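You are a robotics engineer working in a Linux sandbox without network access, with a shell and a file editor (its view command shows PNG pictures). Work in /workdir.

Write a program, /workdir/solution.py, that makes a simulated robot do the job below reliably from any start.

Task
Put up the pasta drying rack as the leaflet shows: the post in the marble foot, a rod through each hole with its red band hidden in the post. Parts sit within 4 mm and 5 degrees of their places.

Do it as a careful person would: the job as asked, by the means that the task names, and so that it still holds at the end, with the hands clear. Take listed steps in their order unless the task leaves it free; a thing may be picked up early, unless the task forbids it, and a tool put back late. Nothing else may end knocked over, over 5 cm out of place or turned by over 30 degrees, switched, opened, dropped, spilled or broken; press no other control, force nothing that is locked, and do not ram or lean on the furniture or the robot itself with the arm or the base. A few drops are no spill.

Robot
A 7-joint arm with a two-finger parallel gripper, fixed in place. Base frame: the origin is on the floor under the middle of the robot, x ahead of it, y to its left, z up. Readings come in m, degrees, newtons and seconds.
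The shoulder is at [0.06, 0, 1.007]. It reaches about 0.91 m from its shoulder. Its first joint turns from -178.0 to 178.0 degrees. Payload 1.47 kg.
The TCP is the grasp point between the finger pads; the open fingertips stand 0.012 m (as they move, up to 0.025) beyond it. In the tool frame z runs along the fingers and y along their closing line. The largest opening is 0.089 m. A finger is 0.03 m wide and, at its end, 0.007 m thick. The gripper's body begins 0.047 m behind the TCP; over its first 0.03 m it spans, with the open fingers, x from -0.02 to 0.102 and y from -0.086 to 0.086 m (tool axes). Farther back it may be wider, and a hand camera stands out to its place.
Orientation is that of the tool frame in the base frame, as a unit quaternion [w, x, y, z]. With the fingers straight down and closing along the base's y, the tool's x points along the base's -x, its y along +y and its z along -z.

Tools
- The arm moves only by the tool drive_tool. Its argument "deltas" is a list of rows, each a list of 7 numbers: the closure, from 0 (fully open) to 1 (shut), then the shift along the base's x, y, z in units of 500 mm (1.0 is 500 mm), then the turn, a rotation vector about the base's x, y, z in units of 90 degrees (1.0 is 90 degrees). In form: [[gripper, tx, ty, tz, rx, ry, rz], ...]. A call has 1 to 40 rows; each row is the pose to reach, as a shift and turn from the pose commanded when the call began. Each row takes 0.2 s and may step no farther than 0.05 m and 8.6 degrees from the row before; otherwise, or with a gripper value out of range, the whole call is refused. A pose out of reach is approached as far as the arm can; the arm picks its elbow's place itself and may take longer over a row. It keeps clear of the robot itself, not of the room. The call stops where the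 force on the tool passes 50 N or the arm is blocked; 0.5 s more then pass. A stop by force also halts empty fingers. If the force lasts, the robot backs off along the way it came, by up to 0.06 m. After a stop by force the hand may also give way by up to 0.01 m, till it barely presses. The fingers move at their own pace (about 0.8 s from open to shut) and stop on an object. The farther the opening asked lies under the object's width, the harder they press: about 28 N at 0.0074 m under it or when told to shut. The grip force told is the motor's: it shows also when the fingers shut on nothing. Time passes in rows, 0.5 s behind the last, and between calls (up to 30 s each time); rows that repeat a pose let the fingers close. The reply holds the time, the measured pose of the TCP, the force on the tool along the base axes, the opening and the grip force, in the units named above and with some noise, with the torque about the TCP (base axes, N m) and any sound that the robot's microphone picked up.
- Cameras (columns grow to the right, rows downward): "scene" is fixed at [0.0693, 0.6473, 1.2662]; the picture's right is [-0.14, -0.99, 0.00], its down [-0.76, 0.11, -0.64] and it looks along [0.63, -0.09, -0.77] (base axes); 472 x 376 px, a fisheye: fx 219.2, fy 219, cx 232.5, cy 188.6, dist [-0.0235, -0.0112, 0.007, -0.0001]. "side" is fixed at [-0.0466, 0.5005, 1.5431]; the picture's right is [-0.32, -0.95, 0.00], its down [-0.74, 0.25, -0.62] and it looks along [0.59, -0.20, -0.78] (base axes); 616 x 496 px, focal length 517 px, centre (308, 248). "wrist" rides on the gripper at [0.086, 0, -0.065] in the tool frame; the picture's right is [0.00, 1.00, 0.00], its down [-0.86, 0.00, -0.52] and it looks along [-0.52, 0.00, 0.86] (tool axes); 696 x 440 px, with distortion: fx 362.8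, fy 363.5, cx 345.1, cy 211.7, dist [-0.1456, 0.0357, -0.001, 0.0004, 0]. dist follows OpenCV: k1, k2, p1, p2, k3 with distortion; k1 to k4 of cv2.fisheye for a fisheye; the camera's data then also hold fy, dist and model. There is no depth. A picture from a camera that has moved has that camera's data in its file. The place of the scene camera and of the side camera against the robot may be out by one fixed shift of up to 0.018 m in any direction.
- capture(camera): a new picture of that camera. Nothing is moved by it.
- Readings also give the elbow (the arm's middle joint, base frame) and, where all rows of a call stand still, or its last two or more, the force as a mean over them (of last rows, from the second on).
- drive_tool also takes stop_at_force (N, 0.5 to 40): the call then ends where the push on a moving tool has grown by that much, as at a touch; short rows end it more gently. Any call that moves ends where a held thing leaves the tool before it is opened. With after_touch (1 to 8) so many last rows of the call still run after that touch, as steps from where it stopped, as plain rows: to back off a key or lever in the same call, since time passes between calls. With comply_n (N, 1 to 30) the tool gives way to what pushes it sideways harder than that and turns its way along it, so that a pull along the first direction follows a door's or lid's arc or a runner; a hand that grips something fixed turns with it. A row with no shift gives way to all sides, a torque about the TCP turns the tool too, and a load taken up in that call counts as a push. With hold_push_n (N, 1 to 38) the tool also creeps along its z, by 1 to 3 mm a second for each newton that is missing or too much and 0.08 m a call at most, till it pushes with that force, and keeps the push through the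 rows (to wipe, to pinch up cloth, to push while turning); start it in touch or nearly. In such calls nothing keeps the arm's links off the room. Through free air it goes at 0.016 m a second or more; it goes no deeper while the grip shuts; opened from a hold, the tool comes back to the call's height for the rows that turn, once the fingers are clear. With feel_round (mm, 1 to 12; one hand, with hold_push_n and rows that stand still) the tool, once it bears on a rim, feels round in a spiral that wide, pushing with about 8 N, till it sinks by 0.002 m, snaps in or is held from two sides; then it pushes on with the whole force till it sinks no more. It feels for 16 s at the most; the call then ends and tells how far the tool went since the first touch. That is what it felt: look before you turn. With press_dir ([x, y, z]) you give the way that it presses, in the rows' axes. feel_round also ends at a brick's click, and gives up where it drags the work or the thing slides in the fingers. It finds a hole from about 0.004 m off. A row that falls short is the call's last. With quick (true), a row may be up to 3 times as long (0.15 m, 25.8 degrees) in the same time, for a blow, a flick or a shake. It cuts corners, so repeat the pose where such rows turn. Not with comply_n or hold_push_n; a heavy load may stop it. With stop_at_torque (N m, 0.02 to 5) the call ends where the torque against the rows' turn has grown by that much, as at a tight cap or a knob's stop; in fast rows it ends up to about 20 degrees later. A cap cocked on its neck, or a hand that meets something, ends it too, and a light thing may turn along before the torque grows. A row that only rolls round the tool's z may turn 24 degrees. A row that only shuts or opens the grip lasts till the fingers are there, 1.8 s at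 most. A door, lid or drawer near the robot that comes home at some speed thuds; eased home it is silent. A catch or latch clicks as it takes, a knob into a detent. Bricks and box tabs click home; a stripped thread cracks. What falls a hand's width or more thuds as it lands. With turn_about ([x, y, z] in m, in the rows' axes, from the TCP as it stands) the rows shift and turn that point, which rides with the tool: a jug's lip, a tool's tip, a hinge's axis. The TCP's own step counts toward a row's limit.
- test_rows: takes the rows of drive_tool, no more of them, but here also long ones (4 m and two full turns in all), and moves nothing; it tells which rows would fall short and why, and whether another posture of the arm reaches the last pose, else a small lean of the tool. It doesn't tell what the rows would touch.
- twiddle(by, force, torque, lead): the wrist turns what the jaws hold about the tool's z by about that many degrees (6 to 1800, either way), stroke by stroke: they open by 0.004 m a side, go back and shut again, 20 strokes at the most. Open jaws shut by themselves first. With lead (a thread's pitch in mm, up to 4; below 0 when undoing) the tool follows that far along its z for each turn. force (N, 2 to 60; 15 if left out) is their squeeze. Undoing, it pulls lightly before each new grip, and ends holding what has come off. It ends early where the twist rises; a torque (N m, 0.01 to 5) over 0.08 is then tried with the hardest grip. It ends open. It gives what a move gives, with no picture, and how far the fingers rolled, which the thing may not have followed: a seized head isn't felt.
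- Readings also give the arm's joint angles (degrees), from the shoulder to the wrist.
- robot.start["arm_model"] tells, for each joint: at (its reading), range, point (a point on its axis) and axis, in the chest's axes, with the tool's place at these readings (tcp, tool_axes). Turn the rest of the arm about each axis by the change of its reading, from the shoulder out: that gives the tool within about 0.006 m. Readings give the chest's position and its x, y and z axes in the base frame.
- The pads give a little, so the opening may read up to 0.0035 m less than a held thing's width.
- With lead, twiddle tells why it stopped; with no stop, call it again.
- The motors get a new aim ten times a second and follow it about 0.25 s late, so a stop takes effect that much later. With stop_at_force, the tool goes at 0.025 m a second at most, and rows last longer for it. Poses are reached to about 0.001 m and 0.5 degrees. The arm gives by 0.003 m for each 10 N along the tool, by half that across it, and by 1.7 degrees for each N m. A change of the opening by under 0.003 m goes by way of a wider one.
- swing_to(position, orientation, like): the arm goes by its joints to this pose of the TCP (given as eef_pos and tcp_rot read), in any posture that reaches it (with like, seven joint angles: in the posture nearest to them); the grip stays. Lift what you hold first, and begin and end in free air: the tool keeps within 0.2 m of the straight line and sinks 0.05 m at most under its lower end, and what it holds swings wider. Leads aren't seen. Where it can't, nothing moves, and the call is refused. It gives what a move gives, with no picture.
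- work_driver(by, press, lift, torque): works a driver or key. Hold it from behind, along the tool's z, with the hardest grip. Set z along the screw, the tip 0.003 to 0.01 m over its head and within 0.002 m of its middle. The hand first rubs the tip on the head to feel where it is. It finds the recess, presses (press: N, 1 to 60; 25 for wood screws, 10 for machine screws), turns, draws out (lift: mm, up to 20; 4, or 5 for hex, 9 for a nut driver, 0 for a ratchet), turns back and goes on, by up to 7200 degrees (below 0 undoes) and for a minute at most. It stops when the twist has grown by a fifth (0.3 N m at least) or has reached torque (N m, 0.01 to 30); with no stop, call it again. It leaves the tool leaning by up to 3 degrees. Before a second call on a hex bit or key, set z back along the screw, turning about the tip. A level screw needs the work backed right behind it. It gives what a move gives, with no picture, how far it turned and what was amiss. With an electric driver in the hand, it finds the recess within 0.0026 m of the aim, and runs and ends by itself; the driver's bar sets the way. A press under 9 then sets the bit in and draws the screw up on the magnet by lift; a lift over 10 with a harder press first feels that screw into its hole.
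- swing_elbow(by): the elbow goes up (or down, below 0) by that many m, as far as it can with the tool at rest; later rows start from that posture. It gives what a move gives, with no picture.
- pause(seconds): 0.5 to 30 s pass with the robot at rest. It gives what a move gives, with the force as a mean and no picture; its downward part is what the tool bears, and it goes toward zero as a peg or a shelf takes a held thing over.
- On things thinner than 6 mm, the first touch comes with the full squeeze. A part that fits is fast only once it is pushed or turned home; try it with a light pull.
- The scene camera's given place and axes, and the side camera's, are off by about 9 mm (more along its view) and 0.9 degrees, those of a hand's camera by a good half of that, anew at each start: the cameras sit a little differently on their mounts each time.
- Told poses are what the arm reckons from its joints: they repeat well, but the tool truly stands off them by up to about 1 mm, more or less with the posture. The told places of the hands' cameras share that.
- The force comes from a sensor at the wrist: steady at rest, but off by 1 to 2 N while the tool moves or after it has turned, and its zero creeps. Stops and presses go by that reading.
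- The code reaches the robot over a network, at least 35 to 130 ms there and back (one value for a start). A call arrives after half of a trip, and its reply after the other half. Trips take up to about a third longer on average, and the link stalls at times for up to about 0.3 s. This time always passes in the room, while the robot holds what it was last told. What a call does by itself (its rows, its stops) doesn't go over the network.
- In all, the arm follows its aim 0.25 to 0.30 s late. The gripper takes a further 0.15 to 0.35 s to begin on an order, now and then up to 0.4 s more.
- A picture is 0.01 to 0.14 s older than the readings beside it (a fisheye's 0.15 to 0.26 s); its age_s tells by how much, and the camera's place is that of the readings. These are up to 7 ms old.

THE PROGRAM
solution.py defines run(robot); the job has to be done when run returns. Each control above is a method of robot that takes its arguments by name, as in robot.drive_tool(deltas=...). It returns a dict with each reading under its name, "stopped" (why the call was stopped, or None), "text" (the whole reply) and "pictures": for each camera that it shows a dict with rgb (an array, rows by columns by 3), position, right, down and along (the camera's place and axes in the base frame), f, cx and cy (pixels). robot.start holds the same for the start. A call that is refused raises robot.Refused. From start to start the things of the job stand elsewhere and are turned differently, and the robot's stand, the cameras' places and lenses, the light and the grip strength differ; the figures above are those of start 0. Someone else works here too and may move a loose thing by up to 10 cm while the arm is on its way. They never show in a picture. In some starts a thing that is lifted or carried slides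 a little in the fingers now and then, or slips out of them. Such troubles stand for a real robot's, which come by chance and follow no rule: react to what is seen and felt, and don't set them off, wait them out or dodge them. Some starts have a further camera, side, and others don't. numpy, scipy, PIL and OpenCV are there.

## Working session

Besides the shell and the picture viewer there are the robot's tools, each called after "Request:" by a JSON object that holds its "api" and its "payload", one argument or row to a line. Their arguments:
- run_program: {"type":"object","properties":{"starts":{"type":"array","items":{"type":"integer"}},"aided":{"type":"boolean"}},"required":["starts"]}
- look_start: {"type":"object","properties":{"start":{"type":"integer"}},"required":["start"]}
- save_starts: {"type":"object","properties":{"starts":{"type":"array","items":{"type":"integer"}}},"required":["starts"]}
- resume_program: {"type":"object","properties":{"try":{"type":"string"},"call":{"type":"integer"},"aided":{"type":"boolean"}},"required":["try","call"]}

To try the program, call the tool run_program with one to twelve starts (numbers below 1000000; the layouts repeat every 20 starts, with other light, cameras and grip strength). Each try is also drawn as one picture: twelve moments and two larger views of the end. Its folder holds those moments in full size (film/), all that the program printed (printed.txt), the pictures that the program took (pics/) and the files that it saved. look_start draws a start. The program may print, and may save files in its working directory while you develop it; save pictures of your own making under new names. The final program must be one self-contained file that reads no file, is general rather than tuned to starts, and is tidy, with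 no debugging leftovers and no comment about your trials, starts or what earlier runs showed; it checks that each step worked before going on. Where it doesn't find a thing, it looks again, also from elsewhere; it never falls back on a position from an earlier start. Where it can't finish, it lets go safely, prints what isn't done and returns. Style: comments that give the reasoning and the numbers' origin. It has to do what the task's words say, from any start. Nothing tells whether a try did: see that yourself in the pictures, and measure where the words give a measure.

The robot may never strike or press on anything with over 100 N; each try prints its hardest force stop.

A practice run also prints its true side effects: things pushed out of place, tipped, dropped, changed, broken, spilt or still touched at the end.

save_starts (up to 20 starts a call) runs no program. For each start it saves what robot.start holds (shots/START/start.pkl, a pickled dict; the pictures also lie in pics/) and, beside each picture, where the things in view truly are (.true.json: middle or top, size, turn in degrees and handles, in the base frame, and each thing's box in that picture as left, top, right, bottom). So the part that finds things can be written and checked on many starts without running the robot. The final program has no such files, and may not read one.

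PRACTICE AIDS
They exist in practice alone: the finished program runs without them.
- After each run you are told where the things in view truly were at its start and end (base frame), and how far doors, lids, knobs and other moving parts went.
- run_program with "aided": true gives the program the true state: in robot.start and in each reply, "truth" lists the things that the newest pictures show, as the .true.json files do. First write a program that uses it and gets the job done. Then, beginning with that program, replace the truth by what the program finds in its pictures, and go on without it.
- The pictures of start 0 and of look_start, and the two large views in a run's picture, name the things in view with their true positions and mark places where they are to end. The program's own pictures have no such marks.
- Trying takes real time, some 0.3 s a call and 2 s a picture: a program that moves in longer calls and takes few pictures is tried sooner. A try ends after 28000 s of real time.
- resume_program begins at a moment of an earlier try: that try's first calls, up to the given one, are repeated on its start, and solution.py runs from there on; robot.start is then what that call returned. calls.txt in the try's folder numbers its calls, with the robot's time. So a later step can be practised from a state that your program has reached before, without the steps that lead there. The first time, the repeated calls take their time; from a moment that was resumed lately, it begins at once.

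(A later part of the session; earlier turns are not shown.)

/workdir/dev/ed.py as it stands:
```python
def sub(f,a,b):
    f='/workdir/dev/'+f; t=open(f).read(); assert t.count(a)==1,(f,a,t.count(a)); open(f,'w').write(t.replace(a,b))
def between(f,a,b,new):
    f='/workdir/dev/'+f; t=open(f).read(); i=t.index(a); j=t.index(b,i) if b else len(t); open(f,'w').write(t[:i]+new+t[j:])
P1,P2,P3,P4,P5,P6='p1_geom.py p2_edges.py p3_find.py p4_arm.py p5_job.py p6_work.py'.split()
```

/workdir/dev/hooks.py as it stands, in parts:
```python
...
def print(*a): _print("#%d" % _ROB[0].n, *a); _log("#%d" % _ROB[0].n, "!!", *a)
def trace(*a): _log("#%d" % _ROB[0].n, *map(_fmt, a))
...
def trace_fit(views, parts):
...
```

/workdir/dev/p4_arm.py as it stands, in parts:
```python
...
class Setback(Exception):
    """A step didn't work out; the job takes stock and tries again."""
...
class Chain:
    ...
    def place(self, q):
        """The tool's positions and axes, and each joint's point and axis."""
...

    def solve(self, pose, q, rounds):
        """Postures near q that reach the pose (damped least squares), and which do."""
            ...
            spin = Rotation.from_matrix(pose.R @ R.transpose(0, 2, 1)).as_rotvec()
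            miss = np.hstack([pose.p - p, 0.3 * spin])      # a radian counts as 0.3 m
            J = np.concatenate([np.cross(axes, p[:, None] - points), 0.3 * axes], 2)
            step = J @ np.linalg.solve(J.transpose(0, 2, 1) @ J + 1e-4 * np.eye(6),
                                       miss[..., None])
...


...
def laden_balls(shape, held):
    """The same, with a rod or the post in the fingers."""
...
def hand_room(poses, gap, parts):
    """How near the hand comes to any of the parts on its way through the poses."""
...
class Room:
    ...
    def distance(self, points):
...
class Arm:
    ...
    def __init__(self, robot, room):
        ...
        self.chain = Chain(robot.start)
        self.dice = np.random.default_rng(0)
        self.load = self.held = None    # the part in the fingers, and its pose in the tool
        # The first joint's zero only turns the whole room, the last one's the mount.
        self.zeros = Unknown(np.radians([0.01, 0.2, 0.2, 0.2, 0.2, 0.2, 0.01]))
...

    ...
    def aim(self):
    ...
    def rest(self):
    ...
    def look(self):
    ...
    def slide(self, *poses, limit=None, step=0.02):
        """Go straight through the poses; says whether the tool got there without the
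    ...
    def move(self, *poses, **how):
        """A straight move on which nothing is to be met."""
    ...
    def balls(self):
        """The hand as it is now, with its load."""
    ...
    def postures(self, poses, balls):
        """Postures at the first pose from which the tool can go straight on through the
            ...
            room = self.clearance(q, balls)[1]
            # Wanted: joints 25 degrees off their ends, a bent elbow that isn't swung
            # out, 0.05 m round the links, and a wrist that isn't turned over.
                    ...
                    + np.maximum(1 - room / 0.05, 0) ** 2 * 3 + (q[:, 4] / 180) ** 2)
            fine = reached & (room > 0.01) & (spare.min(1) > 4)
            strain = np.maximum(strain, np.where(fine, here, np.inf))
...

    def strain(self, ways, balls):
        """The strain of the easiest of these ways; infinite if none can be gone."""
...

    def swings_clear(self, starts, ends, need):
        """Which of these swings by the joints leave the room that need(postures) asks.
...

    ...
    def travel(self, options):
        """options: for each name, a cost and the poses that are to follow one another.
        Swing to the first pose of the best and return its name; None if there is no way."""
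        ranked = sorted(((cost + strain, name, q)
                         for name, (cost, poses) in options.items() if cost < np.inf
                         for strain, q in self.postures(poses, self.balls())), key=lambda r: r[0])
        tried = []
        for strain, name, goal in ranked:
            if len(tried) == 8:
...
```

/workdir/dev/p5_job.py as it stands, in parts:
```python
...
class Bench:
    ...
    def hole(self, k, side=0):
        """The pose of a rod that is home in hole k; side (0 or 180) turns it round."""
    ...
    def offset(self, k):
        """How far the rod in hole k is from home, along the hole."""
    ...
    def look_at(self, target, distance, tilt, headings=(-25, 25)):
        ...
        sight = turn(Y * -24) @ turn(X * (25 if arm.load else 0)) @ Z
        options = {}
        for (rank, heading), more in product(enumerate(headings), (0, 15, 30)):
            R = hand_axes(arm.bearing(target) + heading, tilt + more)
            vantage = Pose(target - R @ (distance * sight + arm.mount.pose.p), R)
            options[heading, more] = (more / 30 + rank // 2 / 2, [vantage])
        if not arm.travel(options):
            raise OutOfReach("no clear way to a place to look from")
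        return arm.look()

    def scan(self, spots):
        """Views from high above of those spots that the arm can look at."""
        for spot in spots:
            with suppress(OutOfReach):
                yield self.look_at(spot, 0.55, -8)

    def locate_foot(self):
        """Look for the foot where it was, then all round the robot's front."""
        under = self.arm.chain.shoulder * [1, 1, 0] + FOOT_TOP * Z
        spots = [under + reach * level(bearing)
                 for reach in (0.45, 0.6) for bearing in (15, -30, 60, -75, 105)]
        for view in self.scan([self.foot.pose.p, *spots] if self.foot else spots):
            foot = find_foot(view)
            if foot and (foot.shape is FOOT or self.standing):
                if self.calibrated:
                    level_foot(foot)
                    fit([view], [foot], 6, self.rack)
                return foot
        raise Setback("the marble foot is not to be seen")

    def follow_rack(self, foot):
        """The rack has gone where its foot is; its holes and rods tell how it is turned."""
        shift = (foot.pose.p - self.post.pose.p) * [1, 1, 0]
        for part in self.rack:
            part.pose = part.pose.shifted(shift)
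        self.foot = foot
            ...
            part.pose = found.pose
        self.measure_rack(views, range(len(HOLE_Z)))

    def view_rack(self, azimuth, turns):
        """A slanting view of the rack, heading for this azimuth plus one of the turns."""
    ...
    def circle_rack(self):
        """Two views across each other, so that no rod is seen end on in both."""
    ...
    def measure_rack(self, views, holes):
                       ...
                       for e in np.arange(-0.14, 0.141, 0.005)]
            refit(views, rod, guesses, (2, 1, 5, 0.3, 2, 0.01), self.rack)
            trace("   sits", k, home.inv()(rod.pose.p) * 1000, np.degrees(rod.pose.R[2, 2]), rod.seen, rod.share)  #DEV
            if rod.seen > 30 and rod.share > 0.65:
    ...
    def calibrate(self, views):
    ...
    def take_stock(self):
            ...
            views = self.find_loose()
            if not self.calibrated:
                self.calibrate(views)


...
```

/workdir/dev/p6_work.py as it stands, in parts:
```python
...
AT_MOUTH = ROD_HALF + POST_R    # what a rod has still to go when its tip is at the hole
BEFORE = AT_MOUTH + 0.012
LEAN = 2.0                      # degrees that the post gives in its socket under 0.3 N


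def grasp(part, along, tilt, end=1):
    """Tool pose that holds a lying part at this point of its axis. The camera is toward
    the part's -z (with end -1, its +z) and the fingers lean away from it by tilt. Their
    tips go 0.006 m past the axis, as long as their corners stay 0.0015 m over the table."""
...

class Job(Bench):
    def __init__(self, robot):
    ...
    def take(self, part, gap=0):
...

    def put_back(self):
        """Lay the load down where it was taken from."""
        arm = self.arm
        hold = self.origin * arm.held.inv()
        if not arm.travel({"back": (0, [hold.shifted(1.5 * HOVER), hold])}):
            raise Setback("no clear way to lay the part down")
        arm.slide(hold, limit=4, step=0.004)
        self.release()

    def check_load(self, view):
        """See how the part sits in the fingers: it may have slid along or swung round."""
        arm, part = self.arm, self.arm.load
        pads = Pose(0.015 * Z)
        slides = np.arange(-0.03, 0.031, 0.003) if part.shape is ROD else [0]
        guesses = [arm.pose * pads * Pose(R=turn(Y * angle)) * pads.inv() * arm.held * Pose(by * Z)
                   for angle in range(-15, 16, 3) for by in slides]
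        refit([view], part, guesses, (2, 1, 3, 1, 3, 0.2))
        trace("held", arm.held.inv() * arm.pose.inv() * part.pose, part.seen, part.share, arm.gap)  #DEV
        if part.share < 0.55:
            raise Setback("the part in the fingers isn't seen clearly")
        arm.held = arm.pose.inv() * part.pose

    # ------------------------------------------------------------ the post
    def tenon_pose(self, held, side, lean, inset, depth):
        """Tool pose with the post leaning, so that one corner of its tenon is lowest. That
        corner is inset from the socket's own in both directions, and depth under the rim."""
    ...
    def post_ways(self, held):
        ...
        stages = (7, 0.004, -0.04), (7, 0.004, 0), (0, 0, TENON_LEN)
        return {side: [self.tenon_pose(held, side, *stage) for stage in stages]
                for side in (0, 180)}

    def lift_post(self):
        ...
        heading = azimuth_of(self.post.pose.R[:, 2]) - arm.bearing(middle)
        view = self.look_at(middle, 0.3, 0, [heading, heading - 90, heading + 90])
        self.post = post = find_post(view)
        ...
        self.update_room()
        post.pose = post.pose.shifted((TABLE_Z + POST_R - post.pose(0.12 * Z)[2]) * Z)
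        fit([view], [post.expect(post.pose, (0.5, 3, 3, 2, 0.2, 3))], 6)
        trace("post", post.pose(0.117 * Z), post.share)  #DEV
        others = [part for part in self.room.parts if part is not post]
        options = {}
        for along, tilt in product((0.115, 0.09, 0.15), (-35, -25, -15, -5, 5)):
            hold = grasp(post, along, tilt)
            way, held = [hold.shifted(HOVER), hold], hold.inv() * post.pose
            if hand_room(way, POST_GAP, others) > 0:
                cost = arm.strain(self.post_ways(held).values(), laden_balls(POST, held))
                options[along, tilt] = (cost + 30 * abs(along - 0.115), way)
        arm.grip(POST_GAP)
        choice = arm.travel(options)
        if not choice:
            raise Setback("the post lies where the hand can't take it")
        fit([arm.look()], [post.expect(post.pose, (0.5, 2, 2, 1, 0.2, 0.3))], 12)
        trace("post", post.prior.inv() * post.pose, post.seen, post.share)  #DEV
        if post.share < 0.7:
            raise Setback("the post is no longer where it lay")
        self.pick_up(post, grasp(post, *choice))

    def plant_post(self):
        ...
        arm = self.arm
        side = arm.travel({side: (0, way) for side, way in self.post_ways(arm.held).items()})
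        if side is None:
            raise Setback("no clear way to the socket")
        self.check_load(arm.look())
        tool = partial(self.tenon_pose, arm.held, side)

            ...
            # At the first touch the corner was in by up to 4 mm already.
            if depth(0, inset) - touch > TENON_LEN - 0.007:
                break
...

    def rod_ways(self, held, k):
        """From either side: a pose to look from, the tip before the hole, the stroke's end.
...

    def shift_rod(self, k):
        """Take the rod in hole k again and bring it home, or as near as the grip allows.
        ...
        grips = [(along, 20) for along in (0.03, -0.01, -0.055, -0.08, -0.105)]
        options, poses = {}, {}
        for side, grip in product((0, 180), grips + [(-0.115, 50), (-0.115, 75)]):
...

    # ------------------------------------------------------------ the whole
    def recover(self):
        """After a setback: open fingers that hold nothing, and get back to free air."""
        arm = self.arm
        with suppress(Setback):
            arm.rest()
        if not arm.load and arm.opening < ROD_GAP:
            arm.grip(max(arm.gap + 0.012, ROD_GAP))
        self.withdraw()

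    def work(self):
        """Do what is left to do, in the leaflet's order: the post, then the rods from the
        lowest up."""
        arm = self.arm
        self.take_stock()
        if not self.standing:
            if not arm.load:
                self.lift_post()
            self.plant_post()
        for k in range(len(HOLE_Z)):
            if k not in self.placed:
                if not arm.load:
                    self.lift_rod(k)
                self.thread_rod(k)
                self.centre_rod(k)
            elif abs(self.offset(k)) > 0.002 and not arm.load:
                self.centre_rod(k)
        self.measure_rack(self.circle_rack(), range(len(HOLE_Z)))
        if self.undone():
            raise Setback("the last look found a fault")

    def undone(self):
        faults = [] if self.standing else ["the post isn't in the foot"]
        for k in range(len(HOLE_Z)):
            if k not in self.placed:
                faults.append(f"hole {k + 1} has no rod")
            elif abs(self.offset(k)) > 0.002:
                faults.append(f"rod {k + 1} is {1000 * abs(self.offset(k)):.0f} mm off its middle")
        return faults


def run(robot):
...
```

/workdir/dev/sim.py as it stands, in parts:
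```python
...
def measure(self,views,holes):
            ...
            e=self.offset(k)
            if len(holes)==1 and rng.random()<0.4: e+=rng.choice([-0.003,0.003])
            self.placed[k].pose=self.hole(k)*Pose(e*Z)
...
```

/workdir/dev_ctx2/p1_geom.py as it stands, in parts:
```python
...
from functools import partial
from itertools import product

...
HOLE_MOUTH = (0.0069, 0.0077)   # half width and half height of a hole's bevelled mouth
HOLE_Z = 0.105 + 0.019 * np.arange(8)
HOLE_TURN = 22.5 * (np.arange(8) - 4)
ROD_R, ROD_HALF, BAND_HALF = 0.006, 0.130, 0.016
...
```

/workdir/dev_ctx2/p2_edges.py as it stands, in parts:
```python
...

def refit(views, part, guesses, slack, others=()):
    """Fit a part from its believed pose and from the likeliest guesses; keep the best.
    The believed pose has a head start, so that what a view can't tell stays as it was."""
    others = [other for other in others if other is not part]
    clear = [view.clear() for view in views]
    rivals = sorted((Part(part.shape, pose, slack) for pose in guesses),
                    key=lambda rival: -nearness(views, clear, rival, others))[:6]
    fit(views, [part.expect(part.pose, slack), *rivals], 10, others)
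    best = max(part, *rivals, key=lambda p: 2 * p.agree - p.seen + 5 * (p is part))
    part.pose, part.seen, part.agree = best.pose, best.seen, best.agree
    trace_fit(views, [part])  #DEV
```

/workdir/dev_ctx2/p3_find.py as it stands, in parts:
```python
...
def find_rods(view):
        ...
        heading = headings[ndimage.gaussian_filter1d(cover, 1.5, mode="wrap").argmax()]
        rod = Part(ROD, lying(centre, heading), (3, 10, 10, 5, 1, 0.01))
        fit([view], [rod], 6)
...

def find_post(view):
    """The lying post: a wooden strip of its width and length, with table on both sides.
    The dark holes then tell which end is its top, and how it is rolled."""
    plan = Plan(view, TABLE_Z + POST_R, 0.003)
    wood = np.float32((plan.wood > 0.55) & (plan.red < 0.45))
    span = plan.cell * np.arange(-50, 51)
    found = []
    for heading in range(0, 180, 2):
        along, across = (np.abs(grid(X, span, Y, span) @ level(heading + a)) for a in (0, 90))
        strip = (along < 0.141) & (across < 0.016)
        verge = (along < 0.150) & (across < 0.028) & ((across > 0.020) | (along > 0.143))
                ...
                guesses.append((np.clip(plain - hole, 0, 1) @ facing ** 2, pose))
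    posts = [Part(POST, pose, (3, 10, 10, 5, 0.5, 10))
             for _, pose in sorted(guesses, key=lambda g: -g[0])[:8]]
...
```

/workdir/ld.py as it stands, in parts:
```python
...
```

View /workdir/pics/m.png

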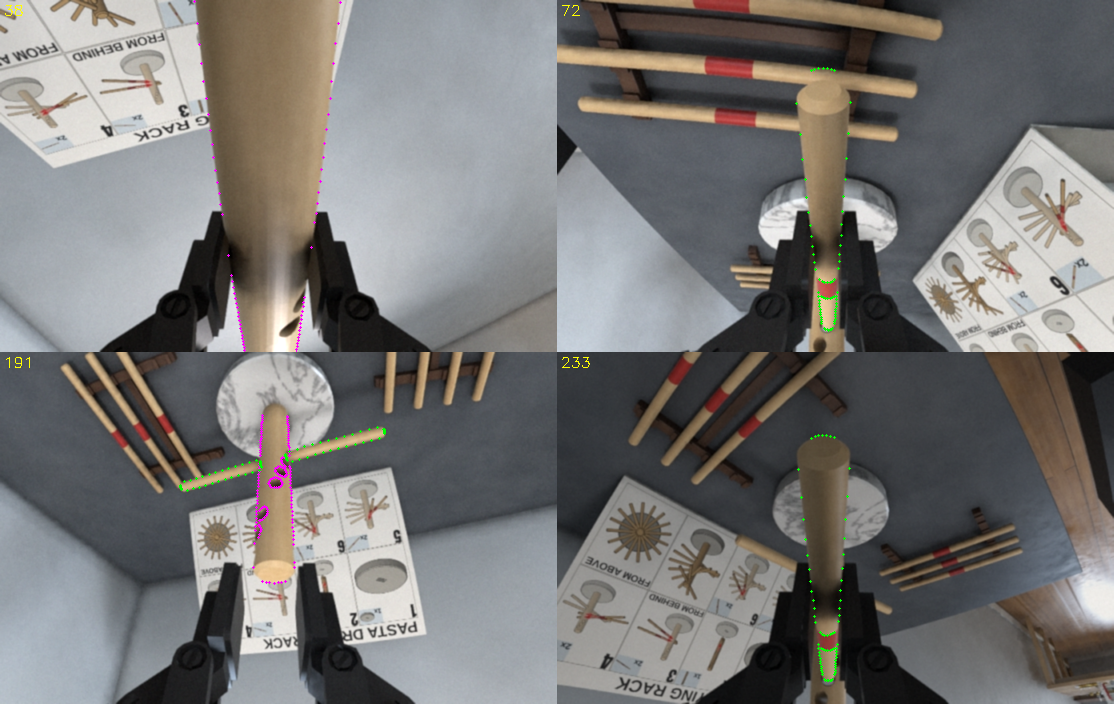

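```bash
cd /workdir/dev && python3 - <<'E'
from ed import *
# --- fitting
between(P2,'def refit',None,'''def refit(views, part, guesses, slack, others=()):
    """Fit a part from its believed pose and from the likeliest guesses; keep the best.
    A fit that stays near the believed pose has a head start, so that one stray edge
    doesn't carry it off, and what a view can't tell stays as it was."""
    others = [other for other in others if other is not part]
    clear = [view.clear() for view in views]
    rivals = sorted((Part(part.shape, pose, slack) for pose in guesses),
                    key=lambda rival: -nearness(views, clear, rival, others))[:6]
    rivals.insert(0, Part(part.shape, part.pose, slack))
    fit(views, rivals, 10, others)
    fit(views, [part.expect(part.pose, slack)], 4, others)
    best = max(part, *rivals,
               key=lambda p: 2 * p.agree - p.seen + 5 * (p is part) + 4 * (p is rivals[0]))
    part.pose, part.seen, part.agree = best.pose, best.seen, best.agree
    trace_fit(views, [part])  #DEV


''')
sub(P3,'(3, 10, 10, 5, 1, 0.01)','(6, 10, 10, 5, 2, 0.01)')
sub(P3,'''def find_post(view):
    """The lying post: a wooden strip of its width and length, with table on both sides.
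    The dark holes then tell which end is its top, and how it is rolled."""
    plan = Plan(view, TABLE_Z + POST_R, 0.003)''','''def find_post(view):
    """The lying post: on the table or, had it fallen, across the rods or the foot."""
    heights = TABLE_Z + POST_R + np.array([0, 0.015, 0.03])
    return next(filter(None, (find_post_at(view, height) for height in heights)), None)


def find_post_at(view, height):
    """A wooden strip of the post's width and length, with little wood on both sides.
    The dark holes then tell which end is its top, and how it is rolled."""
    plan = Plan(view, height, 0.003)''')
sub(P3,'(3, 10, 10, 5, 0.5, 10)','(4, 10, 10, 5, 2, 10)')
# --- arm
sub(P4,'''    def solve(self, pose, q, rounds):''','''    @staticmethod
    def slopes(p, points, axes):
        """How the tool shifts and turns with each joint; a radian counts as 0.3 m."""
        return np.concatenate([np.cross(axes, p[:, None] - points), 0.3 * axes], 2)

    def solve(self, pose, q, rounds):''')
sub(P4,'''0.3 * spin])      # a radian counts as 0.3 m
            J = np.concatenate([np.cross(axes, p[:, None] - points), 0.3 * axes], 2)
''','''0.3 * spin])
            J = self.slopes(p, points, axes)
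''')
between(P4,'''            # Wanted: joints 25''','''            fine = reached''','''            p, _, points, axes = chain.place(q)
            agility = np.linalg.svd(chain.slopes(p, points, axes), compute_uv=False)[:, -1]
            # Wanted: joints 25 degrees off their ends, 0.05 m round the links, and no
            # singular posture near, as swings from there are refused. Further, an elbow
            # that isn't swung out and a wrist that isn't turned over.
            wants = np.column_stack([spare / 25, room / 0.05, agility / 0.05])
            here = (3 * np.sum(np.maximum(1 - wants, 0) ** 2, 1) + axes[:, 3, 2] ** 2
                    + (q[:, 4] / 120) ** 2 + 2 * (q[:, 5] < 0))
''')
sub(P4,'''        self.dice = np.random.default_rng(0)
''','''        self.dice = np.random.default_rng(0)
        self.whim = 0                   # how far chance sways the choice among options
''')
sub(P4,'''        ranked = sorted(((cost + strain, name, q)
                         for name, (cost, poses) in options.items() if cost < np.inf
                         for strain, q in self.postures(poses, self.balls())), key=lambda r: r[0])
        tried = []
        for strain, name, goal in ranked:''','''        ranked, tried = [], []
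        for name, (cost, poses) in options.items():
            cost += self.whim * self.dice.random()
            ranked += [(cost + strain, name, q) for strain, q in self.postures(poses, self.balls())]
        for strain, name, goal in sorted(ranked, key=lambda entry: entry[0]):''')
between(P4,'    def strain','    def swings_clear','''    def least_cost(self, options, balls):
        """Cost plus strain of the best of travel()'s options; infinite if none will do."""
        return min((cost + strain for cost, poses in options.values()
                    for strain, _ in self.postures(poses, balls)), default=np.inf)

''')
# --- bench
sub(P5,'(2, 1, 5, 0.3, 2, 0.01)','(1, 0.5, 5, 1, 0.5, 0.01)')
sub(P5,'''            trace("   sits", k,''','''            if rod.share > 0.5: trace("   sits", k,''')
sub(P5,'''            if not self.calibrated:
                self.calibrate(views)
''','''            if self.calibrated:     # two views tell the height of a rod that has fallen
                fit(views, self.loose, 6, self.rack)
            else:
                self.calibrate(views)
''')
# --- job
between(P6,'LEAN = ','class Job','''LEAN = 3.0                      # degrees that the post gives in its socket to a light push


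def grasp(part, along, tilt, roll=0, end=1):
    """Tool pose that holds a lying part at this point of its axis. The camera is toward
    the part's -z (with end -1, its +z); the fingers lean away from it by tilt, and aside
    by roll. Their tips go 0.006 m past the axis, but stay 0.0015 m over the table. Where
    that leaves under 0.002 m, there is no grasp."""
    point, ahead = part.pose(end * along * Z), end * part.pose.R[:, 2]
    R = turn(roll * ahead) @ hand_axes(azimuth_of(ahead), tilt + np.degrees(np.arcsin(ahead[2])))
    corner = np.abs(R[2, :2]) @ [0.015, part.shape.radius + 0.013]
    past = min(0.006, (point[2] - corner - TABLE_Z - 0.0015) / -R[2, 2])
    if past < 0.002:
        return None
    return Pose(point + (past - tip_depth(2 * part.shape.radius)) * R[:, 2], R)


def rod_in_tool(rod, hold):
    """The pose that a rod has in this grasp, with z toward its tip and x to the hand."""
    held = hold.inv() * rod.pose
    ahead = held.R[:, 2] * -np.sign(held.R[0, 2])
    return Pose(held.p, np.column_stack([np.cross(ahead, Y), -Y, ahead]))


def zigzag(first, last, count):
    """Rows (to go, dip, up) from first to last that go 0.001 m up and down by turns.
    Each comes twice, to give the arm time to follow."""
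    rows = np.column_stack([np.linspace(first, last, count), 0.001 * (-1) ** np.arange(count)])
    return np.repeat(rows, 2, axis=0)


''')
between(P6,'    def put_back','    # ------------------------------------------------------------ the post','''    def put_back(self):
        """Lay the load down where it was taken from; failing that, on what is under it."""
        arm = self.arm
        hold = self.origin * arm.held.inv()
        if not arm.travel({"back": (0, [hold.shifted(1.5 * HOVER), hold])}):
            hold = arm.aim.shifted((hold.p[2] - arm.aim.p[2]) * Z)
        arm.slide(hold, limit=4, step=0.004)
        self.release()

    def check_load(self, view):
        """The pose that the load has in the fingers: it may have slid or swung round."""
        arm, part = self.arm, self.arm.load
        pads = Pose(0.018 * Z)
        slides = np.arange(-0.03, 0.031, 0.003) if part.shape is ROD else [0]
        guesses = [arm.pose * pads * Pose(R=turn(Y * angle)) * pads.inv() * arm.held * Pose(by * Z)
                   for angle in range(-21, 22, 3) for by in slides]
        refit([view], part, guesses, (2, 1, 3, 1, 3, 0.2))
        trace("held", arm.held.inv() * arm.pose.inv() * part.pose, part.seen, part.share, arm.gap)  #DEV
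        if part.share < 0.55:
            self.withdraw()
            self.put_back()
            raise Setback("the part sat askew in the fingers")
        return arm.pose.inv() * part.pose

''')
sub(P6,'''        return {side: [self.tenon_pose(held, side, *stage) for stage in stages]
''','''        return {side: (0, [self.tenon_pose(held, side, *stage) for stage in stages])
''')
sub(P6,'[heading, heading - 90, heading + 90]','heading + np.array([-10, 10, -90, 90])')
between(P6,'''        post.pose = post.pose.shifted((TABLE_Z''','''        trace("post", post.pose(0.117''','')
between(P6,'''        for along, tilt in product((0.115''','''        arm.grip(POST_GAP)''','''        for along, tilt in product((0.115, 0.09, 0.15), (-35, -25, -15, -5, 5)):
            hold = grasp(post, along, tilt)
            way = hold and [hold.shifted(HOVER), hold]
            if way and hand_room(way, POST_GAP, others) > 0:
                held = hold.inv() * post.pose
                cost = arm.least_cost(self.post_ways(held), laden_balls(POST, held))
                if cost < np.inf:
                    options[along, tilt] = (cost + 30 * abs(along - 0.115), way)
''')
sub(P6,'(0.5, 2, 2, 1, 0.2, 0.3)','(0.7, 2, 2, 1, 0.5, 0.3)')
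sub(P6,'''        if post.share < 0.7:
            raise Setback("the post is no longer where it lay")
        self.pick_up(post, grasp(post, *choice))''','''        hold = grasp(post, *choice)
        if post.share < 0.7 or not hold:
            raise Setback("the post is no longer where it lay")
        self.pick_up(post, hold)''')
sub(P6,'arm.travel({side: (0, way) for side, way in self.post_ways(arm.held).items()})','arm.travel(self.post_ways(arm.held))')
sub(P6,'''        self.check_load(arm.look())
        tool = partial(self.tenon''','''        arm.held = self.check_load(arm.look())
        tool = partial(self.tenon''')
sub(P6,'if depth(0, inset) - touch > TENON_LEN - 0.007:','if -0.007 < depth(0, inset) - touch - TENON_LEN < 0.003:')
between(P6,'    def rod_ways','    def shift_rod','''    def rod_ways(self, held, k, wide=1):
        """Ways into hole k from either side: a pose to look from, the tip before the hole,
        the stroke's end. The first is up and aside by as much as brings the post out from
        behind the fingers; best to the right, where no lower rod is."""
        sight = wide * np.linalg.norm(held(AT_MOUTH * Z) - self.arm.mount.pose.p)
        ways = {}
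        for side in (0, 180):
            tool = partial(self.rod_pose, held, k, side)
            stroke = [tool(BEFORE), tool(self.stroke_end(held, k, side))]
            for cost, right in ((0, 0.4), (0.4, -0.4)):
                ways[side, right] = (cost, [tool(BEFORE, 0, 0.22 * sight, right * sight), *stroke])
        return ways

    def grip_cost(self, k, along, tilt):
        """How ill a grip suits hole k: the strain, and 1 more if it takes a second stroke."""
        rod = Part(ROD, lying(REST_Z * Z, 0))
        held = rod_in_tool(rod, grasp(rod, along, tilt))
        return (self.arm.least_cost(self.rod_ways(held, k), laden_balls(ROD, held))
                + (self.stroke_end(held, k, 0) > 0))

    def lift_rod(self, k):
        """The rod nearest to the foot goes first, before the rack grows over it."""
        arm = self.arm
        costs = {grip: cost + self.grip_cost(k, *grip) for grip, cost in ROD_GRIPS.items()}
        trace("costs", list(costs.values()))  #DEV
        arm.grip(ROD_GAP)
        for rod in sorted(self.loose, key=lambda rod: rod.distance(self.foot.pose.p)):
            others = [part for part in self.room.parts if part is not rod]
            options = {}
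            for grip, roll, end in product(costs, (0, -15, 15), (1, -1)):
                hold = grasp(rod, *grip, roll, end)
                if hold and costs[grip] < np.inf:
                    way = [hold.shifted(HOVER), hold]
                    if (hand_room(way, ROD_GAP, self.rack) > 0.012
                            and hand_room(way, ROD_GAP, others) > 0):
                        options[(*grip, roll, end)] = (costs[grip] + abs(roll) / 40, way)
            choice = arm.travel(options)
            if choice:
                break
        else:
            raise Setback("no rod lies where the hand can take it")
        guesses = [rod.pose * Pose([up, aside, 0])
                   for up, aside in product((-0.008, 0, 0.008), (-0.005, 0, 0.005))]
        refit([arm.look()], rod, guesses, (0.7, 4, 4, 2, 0.5, 0.01), self.rack)
        trace("rod", rod.prior.inv() * rod.pose, rod.pose.p[2], rod.seen, rod.share)  #DEV
        hold = grasp(rod, *choice)
        if rod.share < 0.7 or not hold:
            raise Setback("the rod is no longer where it lay")
        rod.pose = hold * rod_in_tool(rod, hold)
        self.loose.remove(rod)
        self.pick_up(rod, hold)

    def push_rod(self, k, side, goal):
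        """Slide the held rod along its hole, till it has that much to go; says whether it
        got there. 7 N at the top hole would tip the foot, so the push stops at 4 N.

        The least rubbing drags the loose post into a lean, and a level rod then wedges in
        the slanting hole. So the rod dips as the hole would. Wagging it through the hole's
        1.2 mm of play first lets the tip slip in, and at the end lets the post fall back."""
        arm, tool = self.arm, partial(self.rod_pose, self.arm.held, k, side)
        start, entry = self.to_go(k, side), []
        if start > AT_MOUTH > goal:
            start = AT_MOUTH - 0.012
            entry = zigzag((AT_MOUTH, 0), (start, 0), 7)
        dip = np.clip(np.degrees((start - goal) / HOLE_Z[k]), -LEAN, LEAN)
        give = HOLE_Z[k] * np.radians(dip)
        stroke = [*entry, (start, 0), (start - give, dip), (goal, dip)]
        arrived = arm.slide(*starmap(tool, stroke), limit=4, step=0.003)
        trace("pushed" if arrived else "JAM", k, self.hole(k, side).inv() * arm.load.pose, (arm.force @ self.hole(k, side).R).round(1))  #DEV
        if not arrived:
            goal = self.to_go(k, side) + give
        arm.slide(tool(goal, dip), *starmap(tool, zigzag((goal, dip), (goal, 0), 5)), tool(goal),
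                  step=0.003)
        return arrived

    def line_up(self, k, wide):
        """Bring the tip before the hole; gives the side. Rod and post are measured in one
        picture, so most errors of the arm cancel."""
        arm, post = self.arm, self.post
        choice = arm.travel(self.rod_ways(arm.held, k, wide))
        if not choice:
            raise Setback("no clear way to the hole")
        side, view = choice[0], arm.look()
        arm.held = self.check_load(view)
        fit([view], [post.expect(post.pose, (1, 1, 0.5, 0.2, 0.2, 0.5))], 10,
            [arm.load, *self.rack])
        trace("post", post.prior.inv() * post.pose, post.seen, post.share)  #DEV
        trace_fit([view], [post, arm.load])  #DEV
        if post.share < 0.6:
            raise Setback("the post doesn't stand where it should")
        self.way_out = [arm.aim]
        arm.move(self.rod_pose(arm.held, k, side, BEFORE), step=0.012)
        # With the post behind it the rod is seen less well: this look is only for a slide.
        held = self.check_load(arm.look())
        if np.linalg.norm((arm.held.inv() * held)(ROD_HALF * Z)) > 0.002:
            arm.held = held
        self.way_out = []
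        return side

    def thread_rod(self, k):
        """A rod that binds 0.025 m deep or more hangs there safely, and can be taken afresh.
        One that is caught earlier is drawn back and looked at from another place."""
        arm = self.arm
        for wide in (1, 1.3, 1.15):
            side = self.line_up(k, wide)
            arm.move(self.rod_pose(arm.held, k, side, AT_MOUTH + 0.006))
            self.push_rod(k, side, self.stroke_end(arm.held, k, side))
            if self.to_go(k, side) < AT_MOUTH - 0.025 or not self.push_rod(k, side, BEFORE):
                self.placed[k] = arm.load
                self.release()
                return
            arm.move(self.rod_pose(arm.held, k, side, BEFORE + 0.01, up=0.03))
        raise Setback("the rod doesn't find its hole")

''')
sub(P6,'''BEFORE = AT_MOUTH + 0.012
''','''BEFORE = AT_MOUTH + 0.012
# Where along it and at what tilt a rod may be taken, with a cost. The first grip brings it
# home in one stroke with its tip in view. The others are for a cramped arm, a rod under
# the rack, or one flat on the table. All miss the rest's bars, 0.08 m from the middle.
ROD_GRIPS = {(-0.05, 20): 0, (0.03, 20): 0, (-0.11, 20): 1.2,
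             (-0.05, 8): 1, (0.03, 8): 0.5, (-0.11, 8): 2.5}
''')
between(P6,'''        options, poses = {}, {}''','''    # ------------------------------------------------------------ the whole''','''        options = {}
        for side, grip in product((0, 180), grips + [(-0.115, 50), (-0.115, 75)]):
            home = self.hole(k, side)
            hold = grasp(rod, *grip, end=np.sign(rod.pose.R[:, 2] @ home.R[:, 2]))
            held = rod_in_tool(rod, hold)
            end = self.stroke_end(held, k, side)
            way = [hold * BACK, hold, self.rod_pose(held, k, side, end)]
            room = hand_room([*way, way[-1] * BACK], ROD_GAP, others)
            if room > 0.002 and (end == 0 or end + 0.02 < -home.inv()(rod.pose.p)[2]):
                options[side, grip, end] = (0.003 / room + (end > 0) + 10 * end, way)
        arm.grip(ROD_GAP)
        choice = arm.travel(options)
        if not choice:
            raise Setback("the hand can't get at a rod that isn't home")
        (side, _, end), (outside, hold, _) = choice, options[choice][1]
        rod.pose, self.way_out = hold * rod_in_tool(rod, hold), [outside]
        arm.move(hold, limit=4, step=0.004)
        self.take(rod, 2 * ROD_R - 0.003)
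        self.push_rod(k, side, end)
        self.release()

    def centre_rod(self, k, within):
        """Look at the rod from the side, and shift it till it is that near to home."""
        for allowed in np.linspace(within, HIDDEN, 5):
            view = self.view_rack(azimuth_of(self.hole(k).R[:, 1]), (-15, 165, 20, 200))
            self.measure_rack([view], [k])
            if k not in self.placed:
                raise Setback("the rod isn't in its hole")
            if abs(self.offset(k)) < allowed:
                return
            self.shift_rod(k)
        raise Setback("a rod doesn't stay in the middle")

''')
sub(P6,'''LEAN = 3.0 ''','''HIDDEN = POST_R - BAND_HALF     # a rod may be this far from home before its band shows
LEAN = 3.0 ''')
between(P6,'    def recover',None,'''    def recover(self):
        """After a setback: open fingers that hold nothing, and get back to free air."""
        arm = self.arm
        with suppress(Setback):
            arm.rest()
        if not arm.load and arm.opening < ROD_GAP:
            arm.grip(max(arm.gap + 0.012, ROD_GAP))
            self.way_out = self.way_out or [arm.aim.shifted(HOVER / 2)]
        self.withdraw()

    def work(self):
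        """Do what is left to do, in the leaflet's order: the post, then the rods from the
        lowest up."""
        arm = self.arm
        self.take_stock()
        if not self.standing:
            if not arm.load:
                self.lift_post()
            self.plant_post()
        for k in HOLES:
            if k not in self.placed:
                if not arm.load:
                    self.lift_rod(k)
                self.thread_rod(k)
                self.centre_rod(k, HIDDEN - 0.0008)     # less what the look may be off
            elif abs(self.offset(k)) > HIDDEN and not arm.load:
                self.centre_rod(k, HIDDEN)
        self.measure_rack(self.circle_rack(), HOLES)
        for k in [k for k in self.placed if abs(self.offset(k)) > HIDDEN]:
            self.centre_rod(k, HIDDEN)
        if self.undone():
            raise Setback("the last look found a fault")

    def undone(self):
        faults = [] if self.standing else ["the post isn't in the foot"]
        for k in HOLES:
            if k not in self.placed:
                faults.append(f"hole {k + 1} has no rod")
            elif abs(self.offset(k)) > HIDDEN:
                faults.append(f"rod {k + 1} is {1000 * abs(self.offset(k)):.0f} mm off its middle")
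        return faults


def run(robot):
    """Work on after each setback, till six in a row have brought nothing."""
    job = Job(robot)
    fewest, in_a_row = np.inf, 0
    while in_a_row < 6:
        try:
            job.recover()
            if in_a_row > 1 and job.arm.load:
                job.put_back()      # to take it another way
            job.work()
            print("The rack is up.")
            return
        except Setback as setback:
            print(f"Setback: {setback}.")
        left = len(job.undone())
        fewest, in_a_row = min(fewest, left), 1 if left < fewest else in_a_row + 1
        job.arm.whim = in_a_row - 1
    with suppress(Setback):
        job.recover()
        if job.arm.load:
            job.put_back()
    print("Not done: " + "; ".join(job.undone() or ["the last check"]) + ".")
''')
sub(P6,'''                self.centre_rod(k, HIDDEN - 0.0008)     # less what the look may be off
''','''                self.centre_rod(k, HIDDEN - 0.0008)     # less what the look may be off
                arm.whim = 0
''')
sub(P1,'from itertools import product','from itertools import product, starmap')
sub(P1,'''HOLE_Z = 0.105 + 0.019 * np.arange(8)
HOLE_TURN = 22.5 * (np.arange(8) - 4)''','''HOLES = range(8)
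HOLE_Z = 0.105 + 0.019 * np.array(HOLES)
HOLE_TURN = 22.5 * np.array(HOLES) - 90''')
sub(P5,'range(len(HOLE_Z))','HOLES'); sub(P5,'len(HOLE_Z)','len(HOLES)')
sub('sim.py',"rng.random()<0.4","rng.random()<0.25")
E
cd ..; (OMP_NUM_THREADS=1 python3 dev/sim.py 0 13 18 6 3 > /tmp/a.txt 2>&1 &) ; OMP_NUM_THREADS=1 python3 dev/sim.py -j 2 16 9 14 > /tmp/b.txt 2>&1; cat /tmp/a.txt /tmp/b.txt | cut -c1-150
```

```text
== start 0 8 rods Setback: the tenon didn't go into the socket.
Setback: the tenon didn't go into the socket.
Setback: the tenon didn't go into the socket.
Setback: the tenon didn't go into the socket.
Setback: the tenon didn't go into the socket.
Setback: the tenon didn't go into the socket.
Not done: the post isn't in the foot; hole 1 has no rod; hole 2 has no rod; hole 3 has no rod; hole 4 has no rod; hole 5 has no rod; hole 6 has no rod
left [ 0.001  0.289 -0.014]
left [-0.009  0.245 -0.014]
left [-0.019  0.201 -0.014]
left [-0.029  0.157 -0.014]
left [ 0.038 -0.158 -0.014]
left [ 0.039 -0.204 -0.014]
left [ 0.04  -0.249 -0.014]
left [ 0.041 -0.293 -0.014]
   calls 228 deg 5002 {1: 27, 'max': 5.96, 2: 10} cpu 20
== start 13 8 rods Setback: the tenon didn't go into the socket.
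Setback: the tenon didn't go into the socket.
Setback: the tenon didn't go into the socket.
Setback: the tenon didn't go into the socket.
Setback: the tenon didn't go into the socket.
Setback: the tenon didn't go into the socket.
Not done: the post isn't in the foot; hole 1 has no rod; hole 2 has no rod; hole 3 has no rod; hole 4 has no rod; hole 5 has no rod; hole 6 has no rod
left [-0.011  0.303 -0.014]
left [-0.016  0.257 -0.014]
left [-0.022  0.214 -0.014]
left [-0.027  0.169 -0.014]
left [ 0.038 -0.12  -0.014]
left [ 0.04  -0.165 -0.014]
left [ 0.04  -0.209 -0.014]
left [ 0.042 -0.255 -0.014]
   calls 222 deg 3550 {1: 31, 'max': 5.26, 2: 6} cpu 20
== start 18 8 rods Setback: the tenon didn't go into the socket.
Setback: the tenon didn't go into the socket.
Setback: the tenon didn't go into the socket.
Setback: the tenon didn't go into the socket.
Setback: the tenon didn't go into the socket.
Setback: the tenon didn't go into the socket.
Not done: the post isn't in the foot; hole 1 has no rod; hole 2 has no rod; hole 3 has no rod; hole 4 has no rod; hole 5 has no rod; hole 6 has no rod
left [-0.11   0.312 -0.014]
left [-0.089  0.272 -0.014]
left [-0.069  0.232 -0.014]
left [-0.048  0.192 -0.014]
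left [-0.045 -0.134 -0.014]
left [-0.04  -0.18  -0.014]
left [-0.035 -0.224 -0.014]
left [-0.03  -0.269 -0.014]
   calls 229 deg 4591 {1: 25, 'max': 5.82, 2: 12} cpu 19
== start 6 8 rods Setback: the tenon didn't go into the socket.
Setback: the tenon didn't go into the socket.
Setback: the tenon didn't go into the socket.
Setback: the tenon didn't go into the socket.
Setback: the tenon didn't go into the socket.
Setback: the tenon didn't go into the socket.
Not done: the post isn't in the foot; hole 1 has no rod; hole 2 has no rod; hole 3 has no rod; hole 4 has no rod; hole 5 has no rod; hole 6 has no rod
left [-0.049  0.304 -0.014]
left [-0.039  0.26  -0.014]
left [-0.029  0.216 -0.014]
left [-0.019  0.173 -0.014]
left [-0.034 -0.142 -0.014]
left [-0.026 -0.187 -0.014]
left [-0.018 -0.231 -0.014]
left [-0.011 -0.275 -0.014]
   calls 225 deg 4129 {1: 29, 'max': 3.65, 2: 8} cpu 19
== start 2 8 rods Setback: the tenon didn't go into the socket.
Setback: the tenon didn't go into the socket.
Setback: the tenon didn't go into the socket.
Setback: the tenon didn't go into the socket.
Setback: the tenon didn't go into the socket.
Setback: the tenon didn't go into the socket.
Not done: the post isn't in the foot; hole 1 has no rod; hole 2 has no rod; hole 3 has no rod; hole 4 has no rod; hole 5 has no rod; hole 6 has no rod
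left [-0.035  0.294 -0.014]
left [-0.054  0.253 -0.014]
left [-0.074  0.212 -0.014]
left [-0.093  0.171 -0.014]
left [-0.114 -0.149 -0.014]
left [-0.107 -0.193 -0.014]
left [-0.1   -0.237 -0.014]
left [-0.093 -0.282 -0.014]
   calls 215 deg 4755 {1: 27, 'max': 4.17, 2: 10} cpu 29
== start 16 8 rods Setback: the tenon didn't go into the socket.
Setback: the tenon didn't go into the socket.
Setback: the tenon didn't go into the socket.
Setback: the tenon didn't go into the socket.
Setback: the tenon didn't go into the socket.
Setback: the tenon didn't go into the socket.
Not done: the post isn't in the foot; hole 1 has no rod; hole 2 has no rod; hole 3 has no rod; hole 4 has no rod; hole 5 has no rod; hole 6 has no rod
left [-0.09   0.299 -0.014]
left [-0.073  0.257 -0.014]
left [-0.056  0.215 -0.014]
left [-0.039  0.174 -0.014]
left [-0.072 -0.152 -0.014]
left [-0.074 -0.197 -0.014]
left [-0.075 -0.242 -0.014]
left [-0.077 -0.287 -0.014]
   calls 210 deg 3790 {1: 27, 'max': 3.78, 2: 10} cpu 23
== start 9 8 rods Setback: the tenon didn't go into the socket.
Setback: the tenon didn't go into the socket.
Setback: the tenon didn't go into the socket.
Setback: the tenon didn't go into the socket.
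Setback: the tenon didn't go into the socket.
Setback: the tenon didn't go into the socket.
Not done: the post isn't in the foot; hole 1 has no rod; hole 2 has no rod; hole 3 has no rod; hole 4 has no rod; hole 5 has no rod; hole 6 has no rod
left [-0.074  0.304 -0.014]
left [-0.074  0.259 -0.014]
left [-0.073  0.215 -0.014]
left [-0.072  0.169 -0.014]
left [-0.007 -0.127 -0.014]
left [-0.006 -0.172 -0.014]
left [-0.005 -0.216 -0.014]
left [-0.004 -0.262 -0.014]
   calls 225 deg 4050 {1: 27, 'max': 5.1, 2: 10} cpu 19
== start 14 8 rods Setback: the tenon didn't go into the socket.
Setback: the tenon didn't go into the socket.
Setback: the tenon didn't go into the socket.
Setback: the tenon didn't go into the socket.
Setback: the tenon didn't go into the socket.
Setback: the tenon didn't go into the socket.
Not done: the post isn't in the foot; hole 1 has no rod; hole 2 has no rod; hole 3 has no rod; hole 4 has no rod; hole 5 has no rod; hole 6 has no rod
left [-0.044  0.312 -0.014]
left [-0.059  0.269 -0.014]
left [-0.076  0.228 -0.014]
left [-0.09   0.186 -0.014]
left [-0.033 -0.126 -0.014]
left [-0.034 -0.17  -0.014]
left [-0.033 -0.215 -0.014]
left [-0.033 -0.26  -0.014]
   calls 227 deg 4430 {1: 27, 'max': 8.61, 2: 10} cpu 18
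```

```bash
cd /workdir; ls dev; wc -l dev/p*.py dev/sim.py dev/hooks.py; cat dev/build.sh
```

```text
ba.py
ba2.py
base0.py
build.sh
ed.py
fits.py
hooks.py
kin0.py
lib.py
mont.py
p1_geom.py
p2_edges.py
p3_find.py
p4_arm.py
p5_job.py
p6_work.py
sim.py
sw.py
t1.py
t10.py
t11.py
t12.py
t13.py
t14.py
t15.py
t2.py
t3.py
t4.py
t5.py
t6.py
t7.py
t8.py
t9.py
tr.sh
x1.py
x2.py
  115 dev/p1_geom.py
  333 dev/p2_edges.py
  150 dev/p3_find.py
  340 dev/p4_arm.py
  186 dev/p5_job.py
  431 dev/p6_work.py
   66 dev/sim.py
   49 dev/hooks.py
 1670 total
cd /workdir
if [ "$1" = final ]; then cat dev/p[0-9]_*.py | grep -v '#DEV$' > solution.py; else cat dev/p[0-9]_*.py $1 dev/hooks.py > solution.py; fi
python3 -c "import ast;ast.parse(open('solution.py').read())"
```

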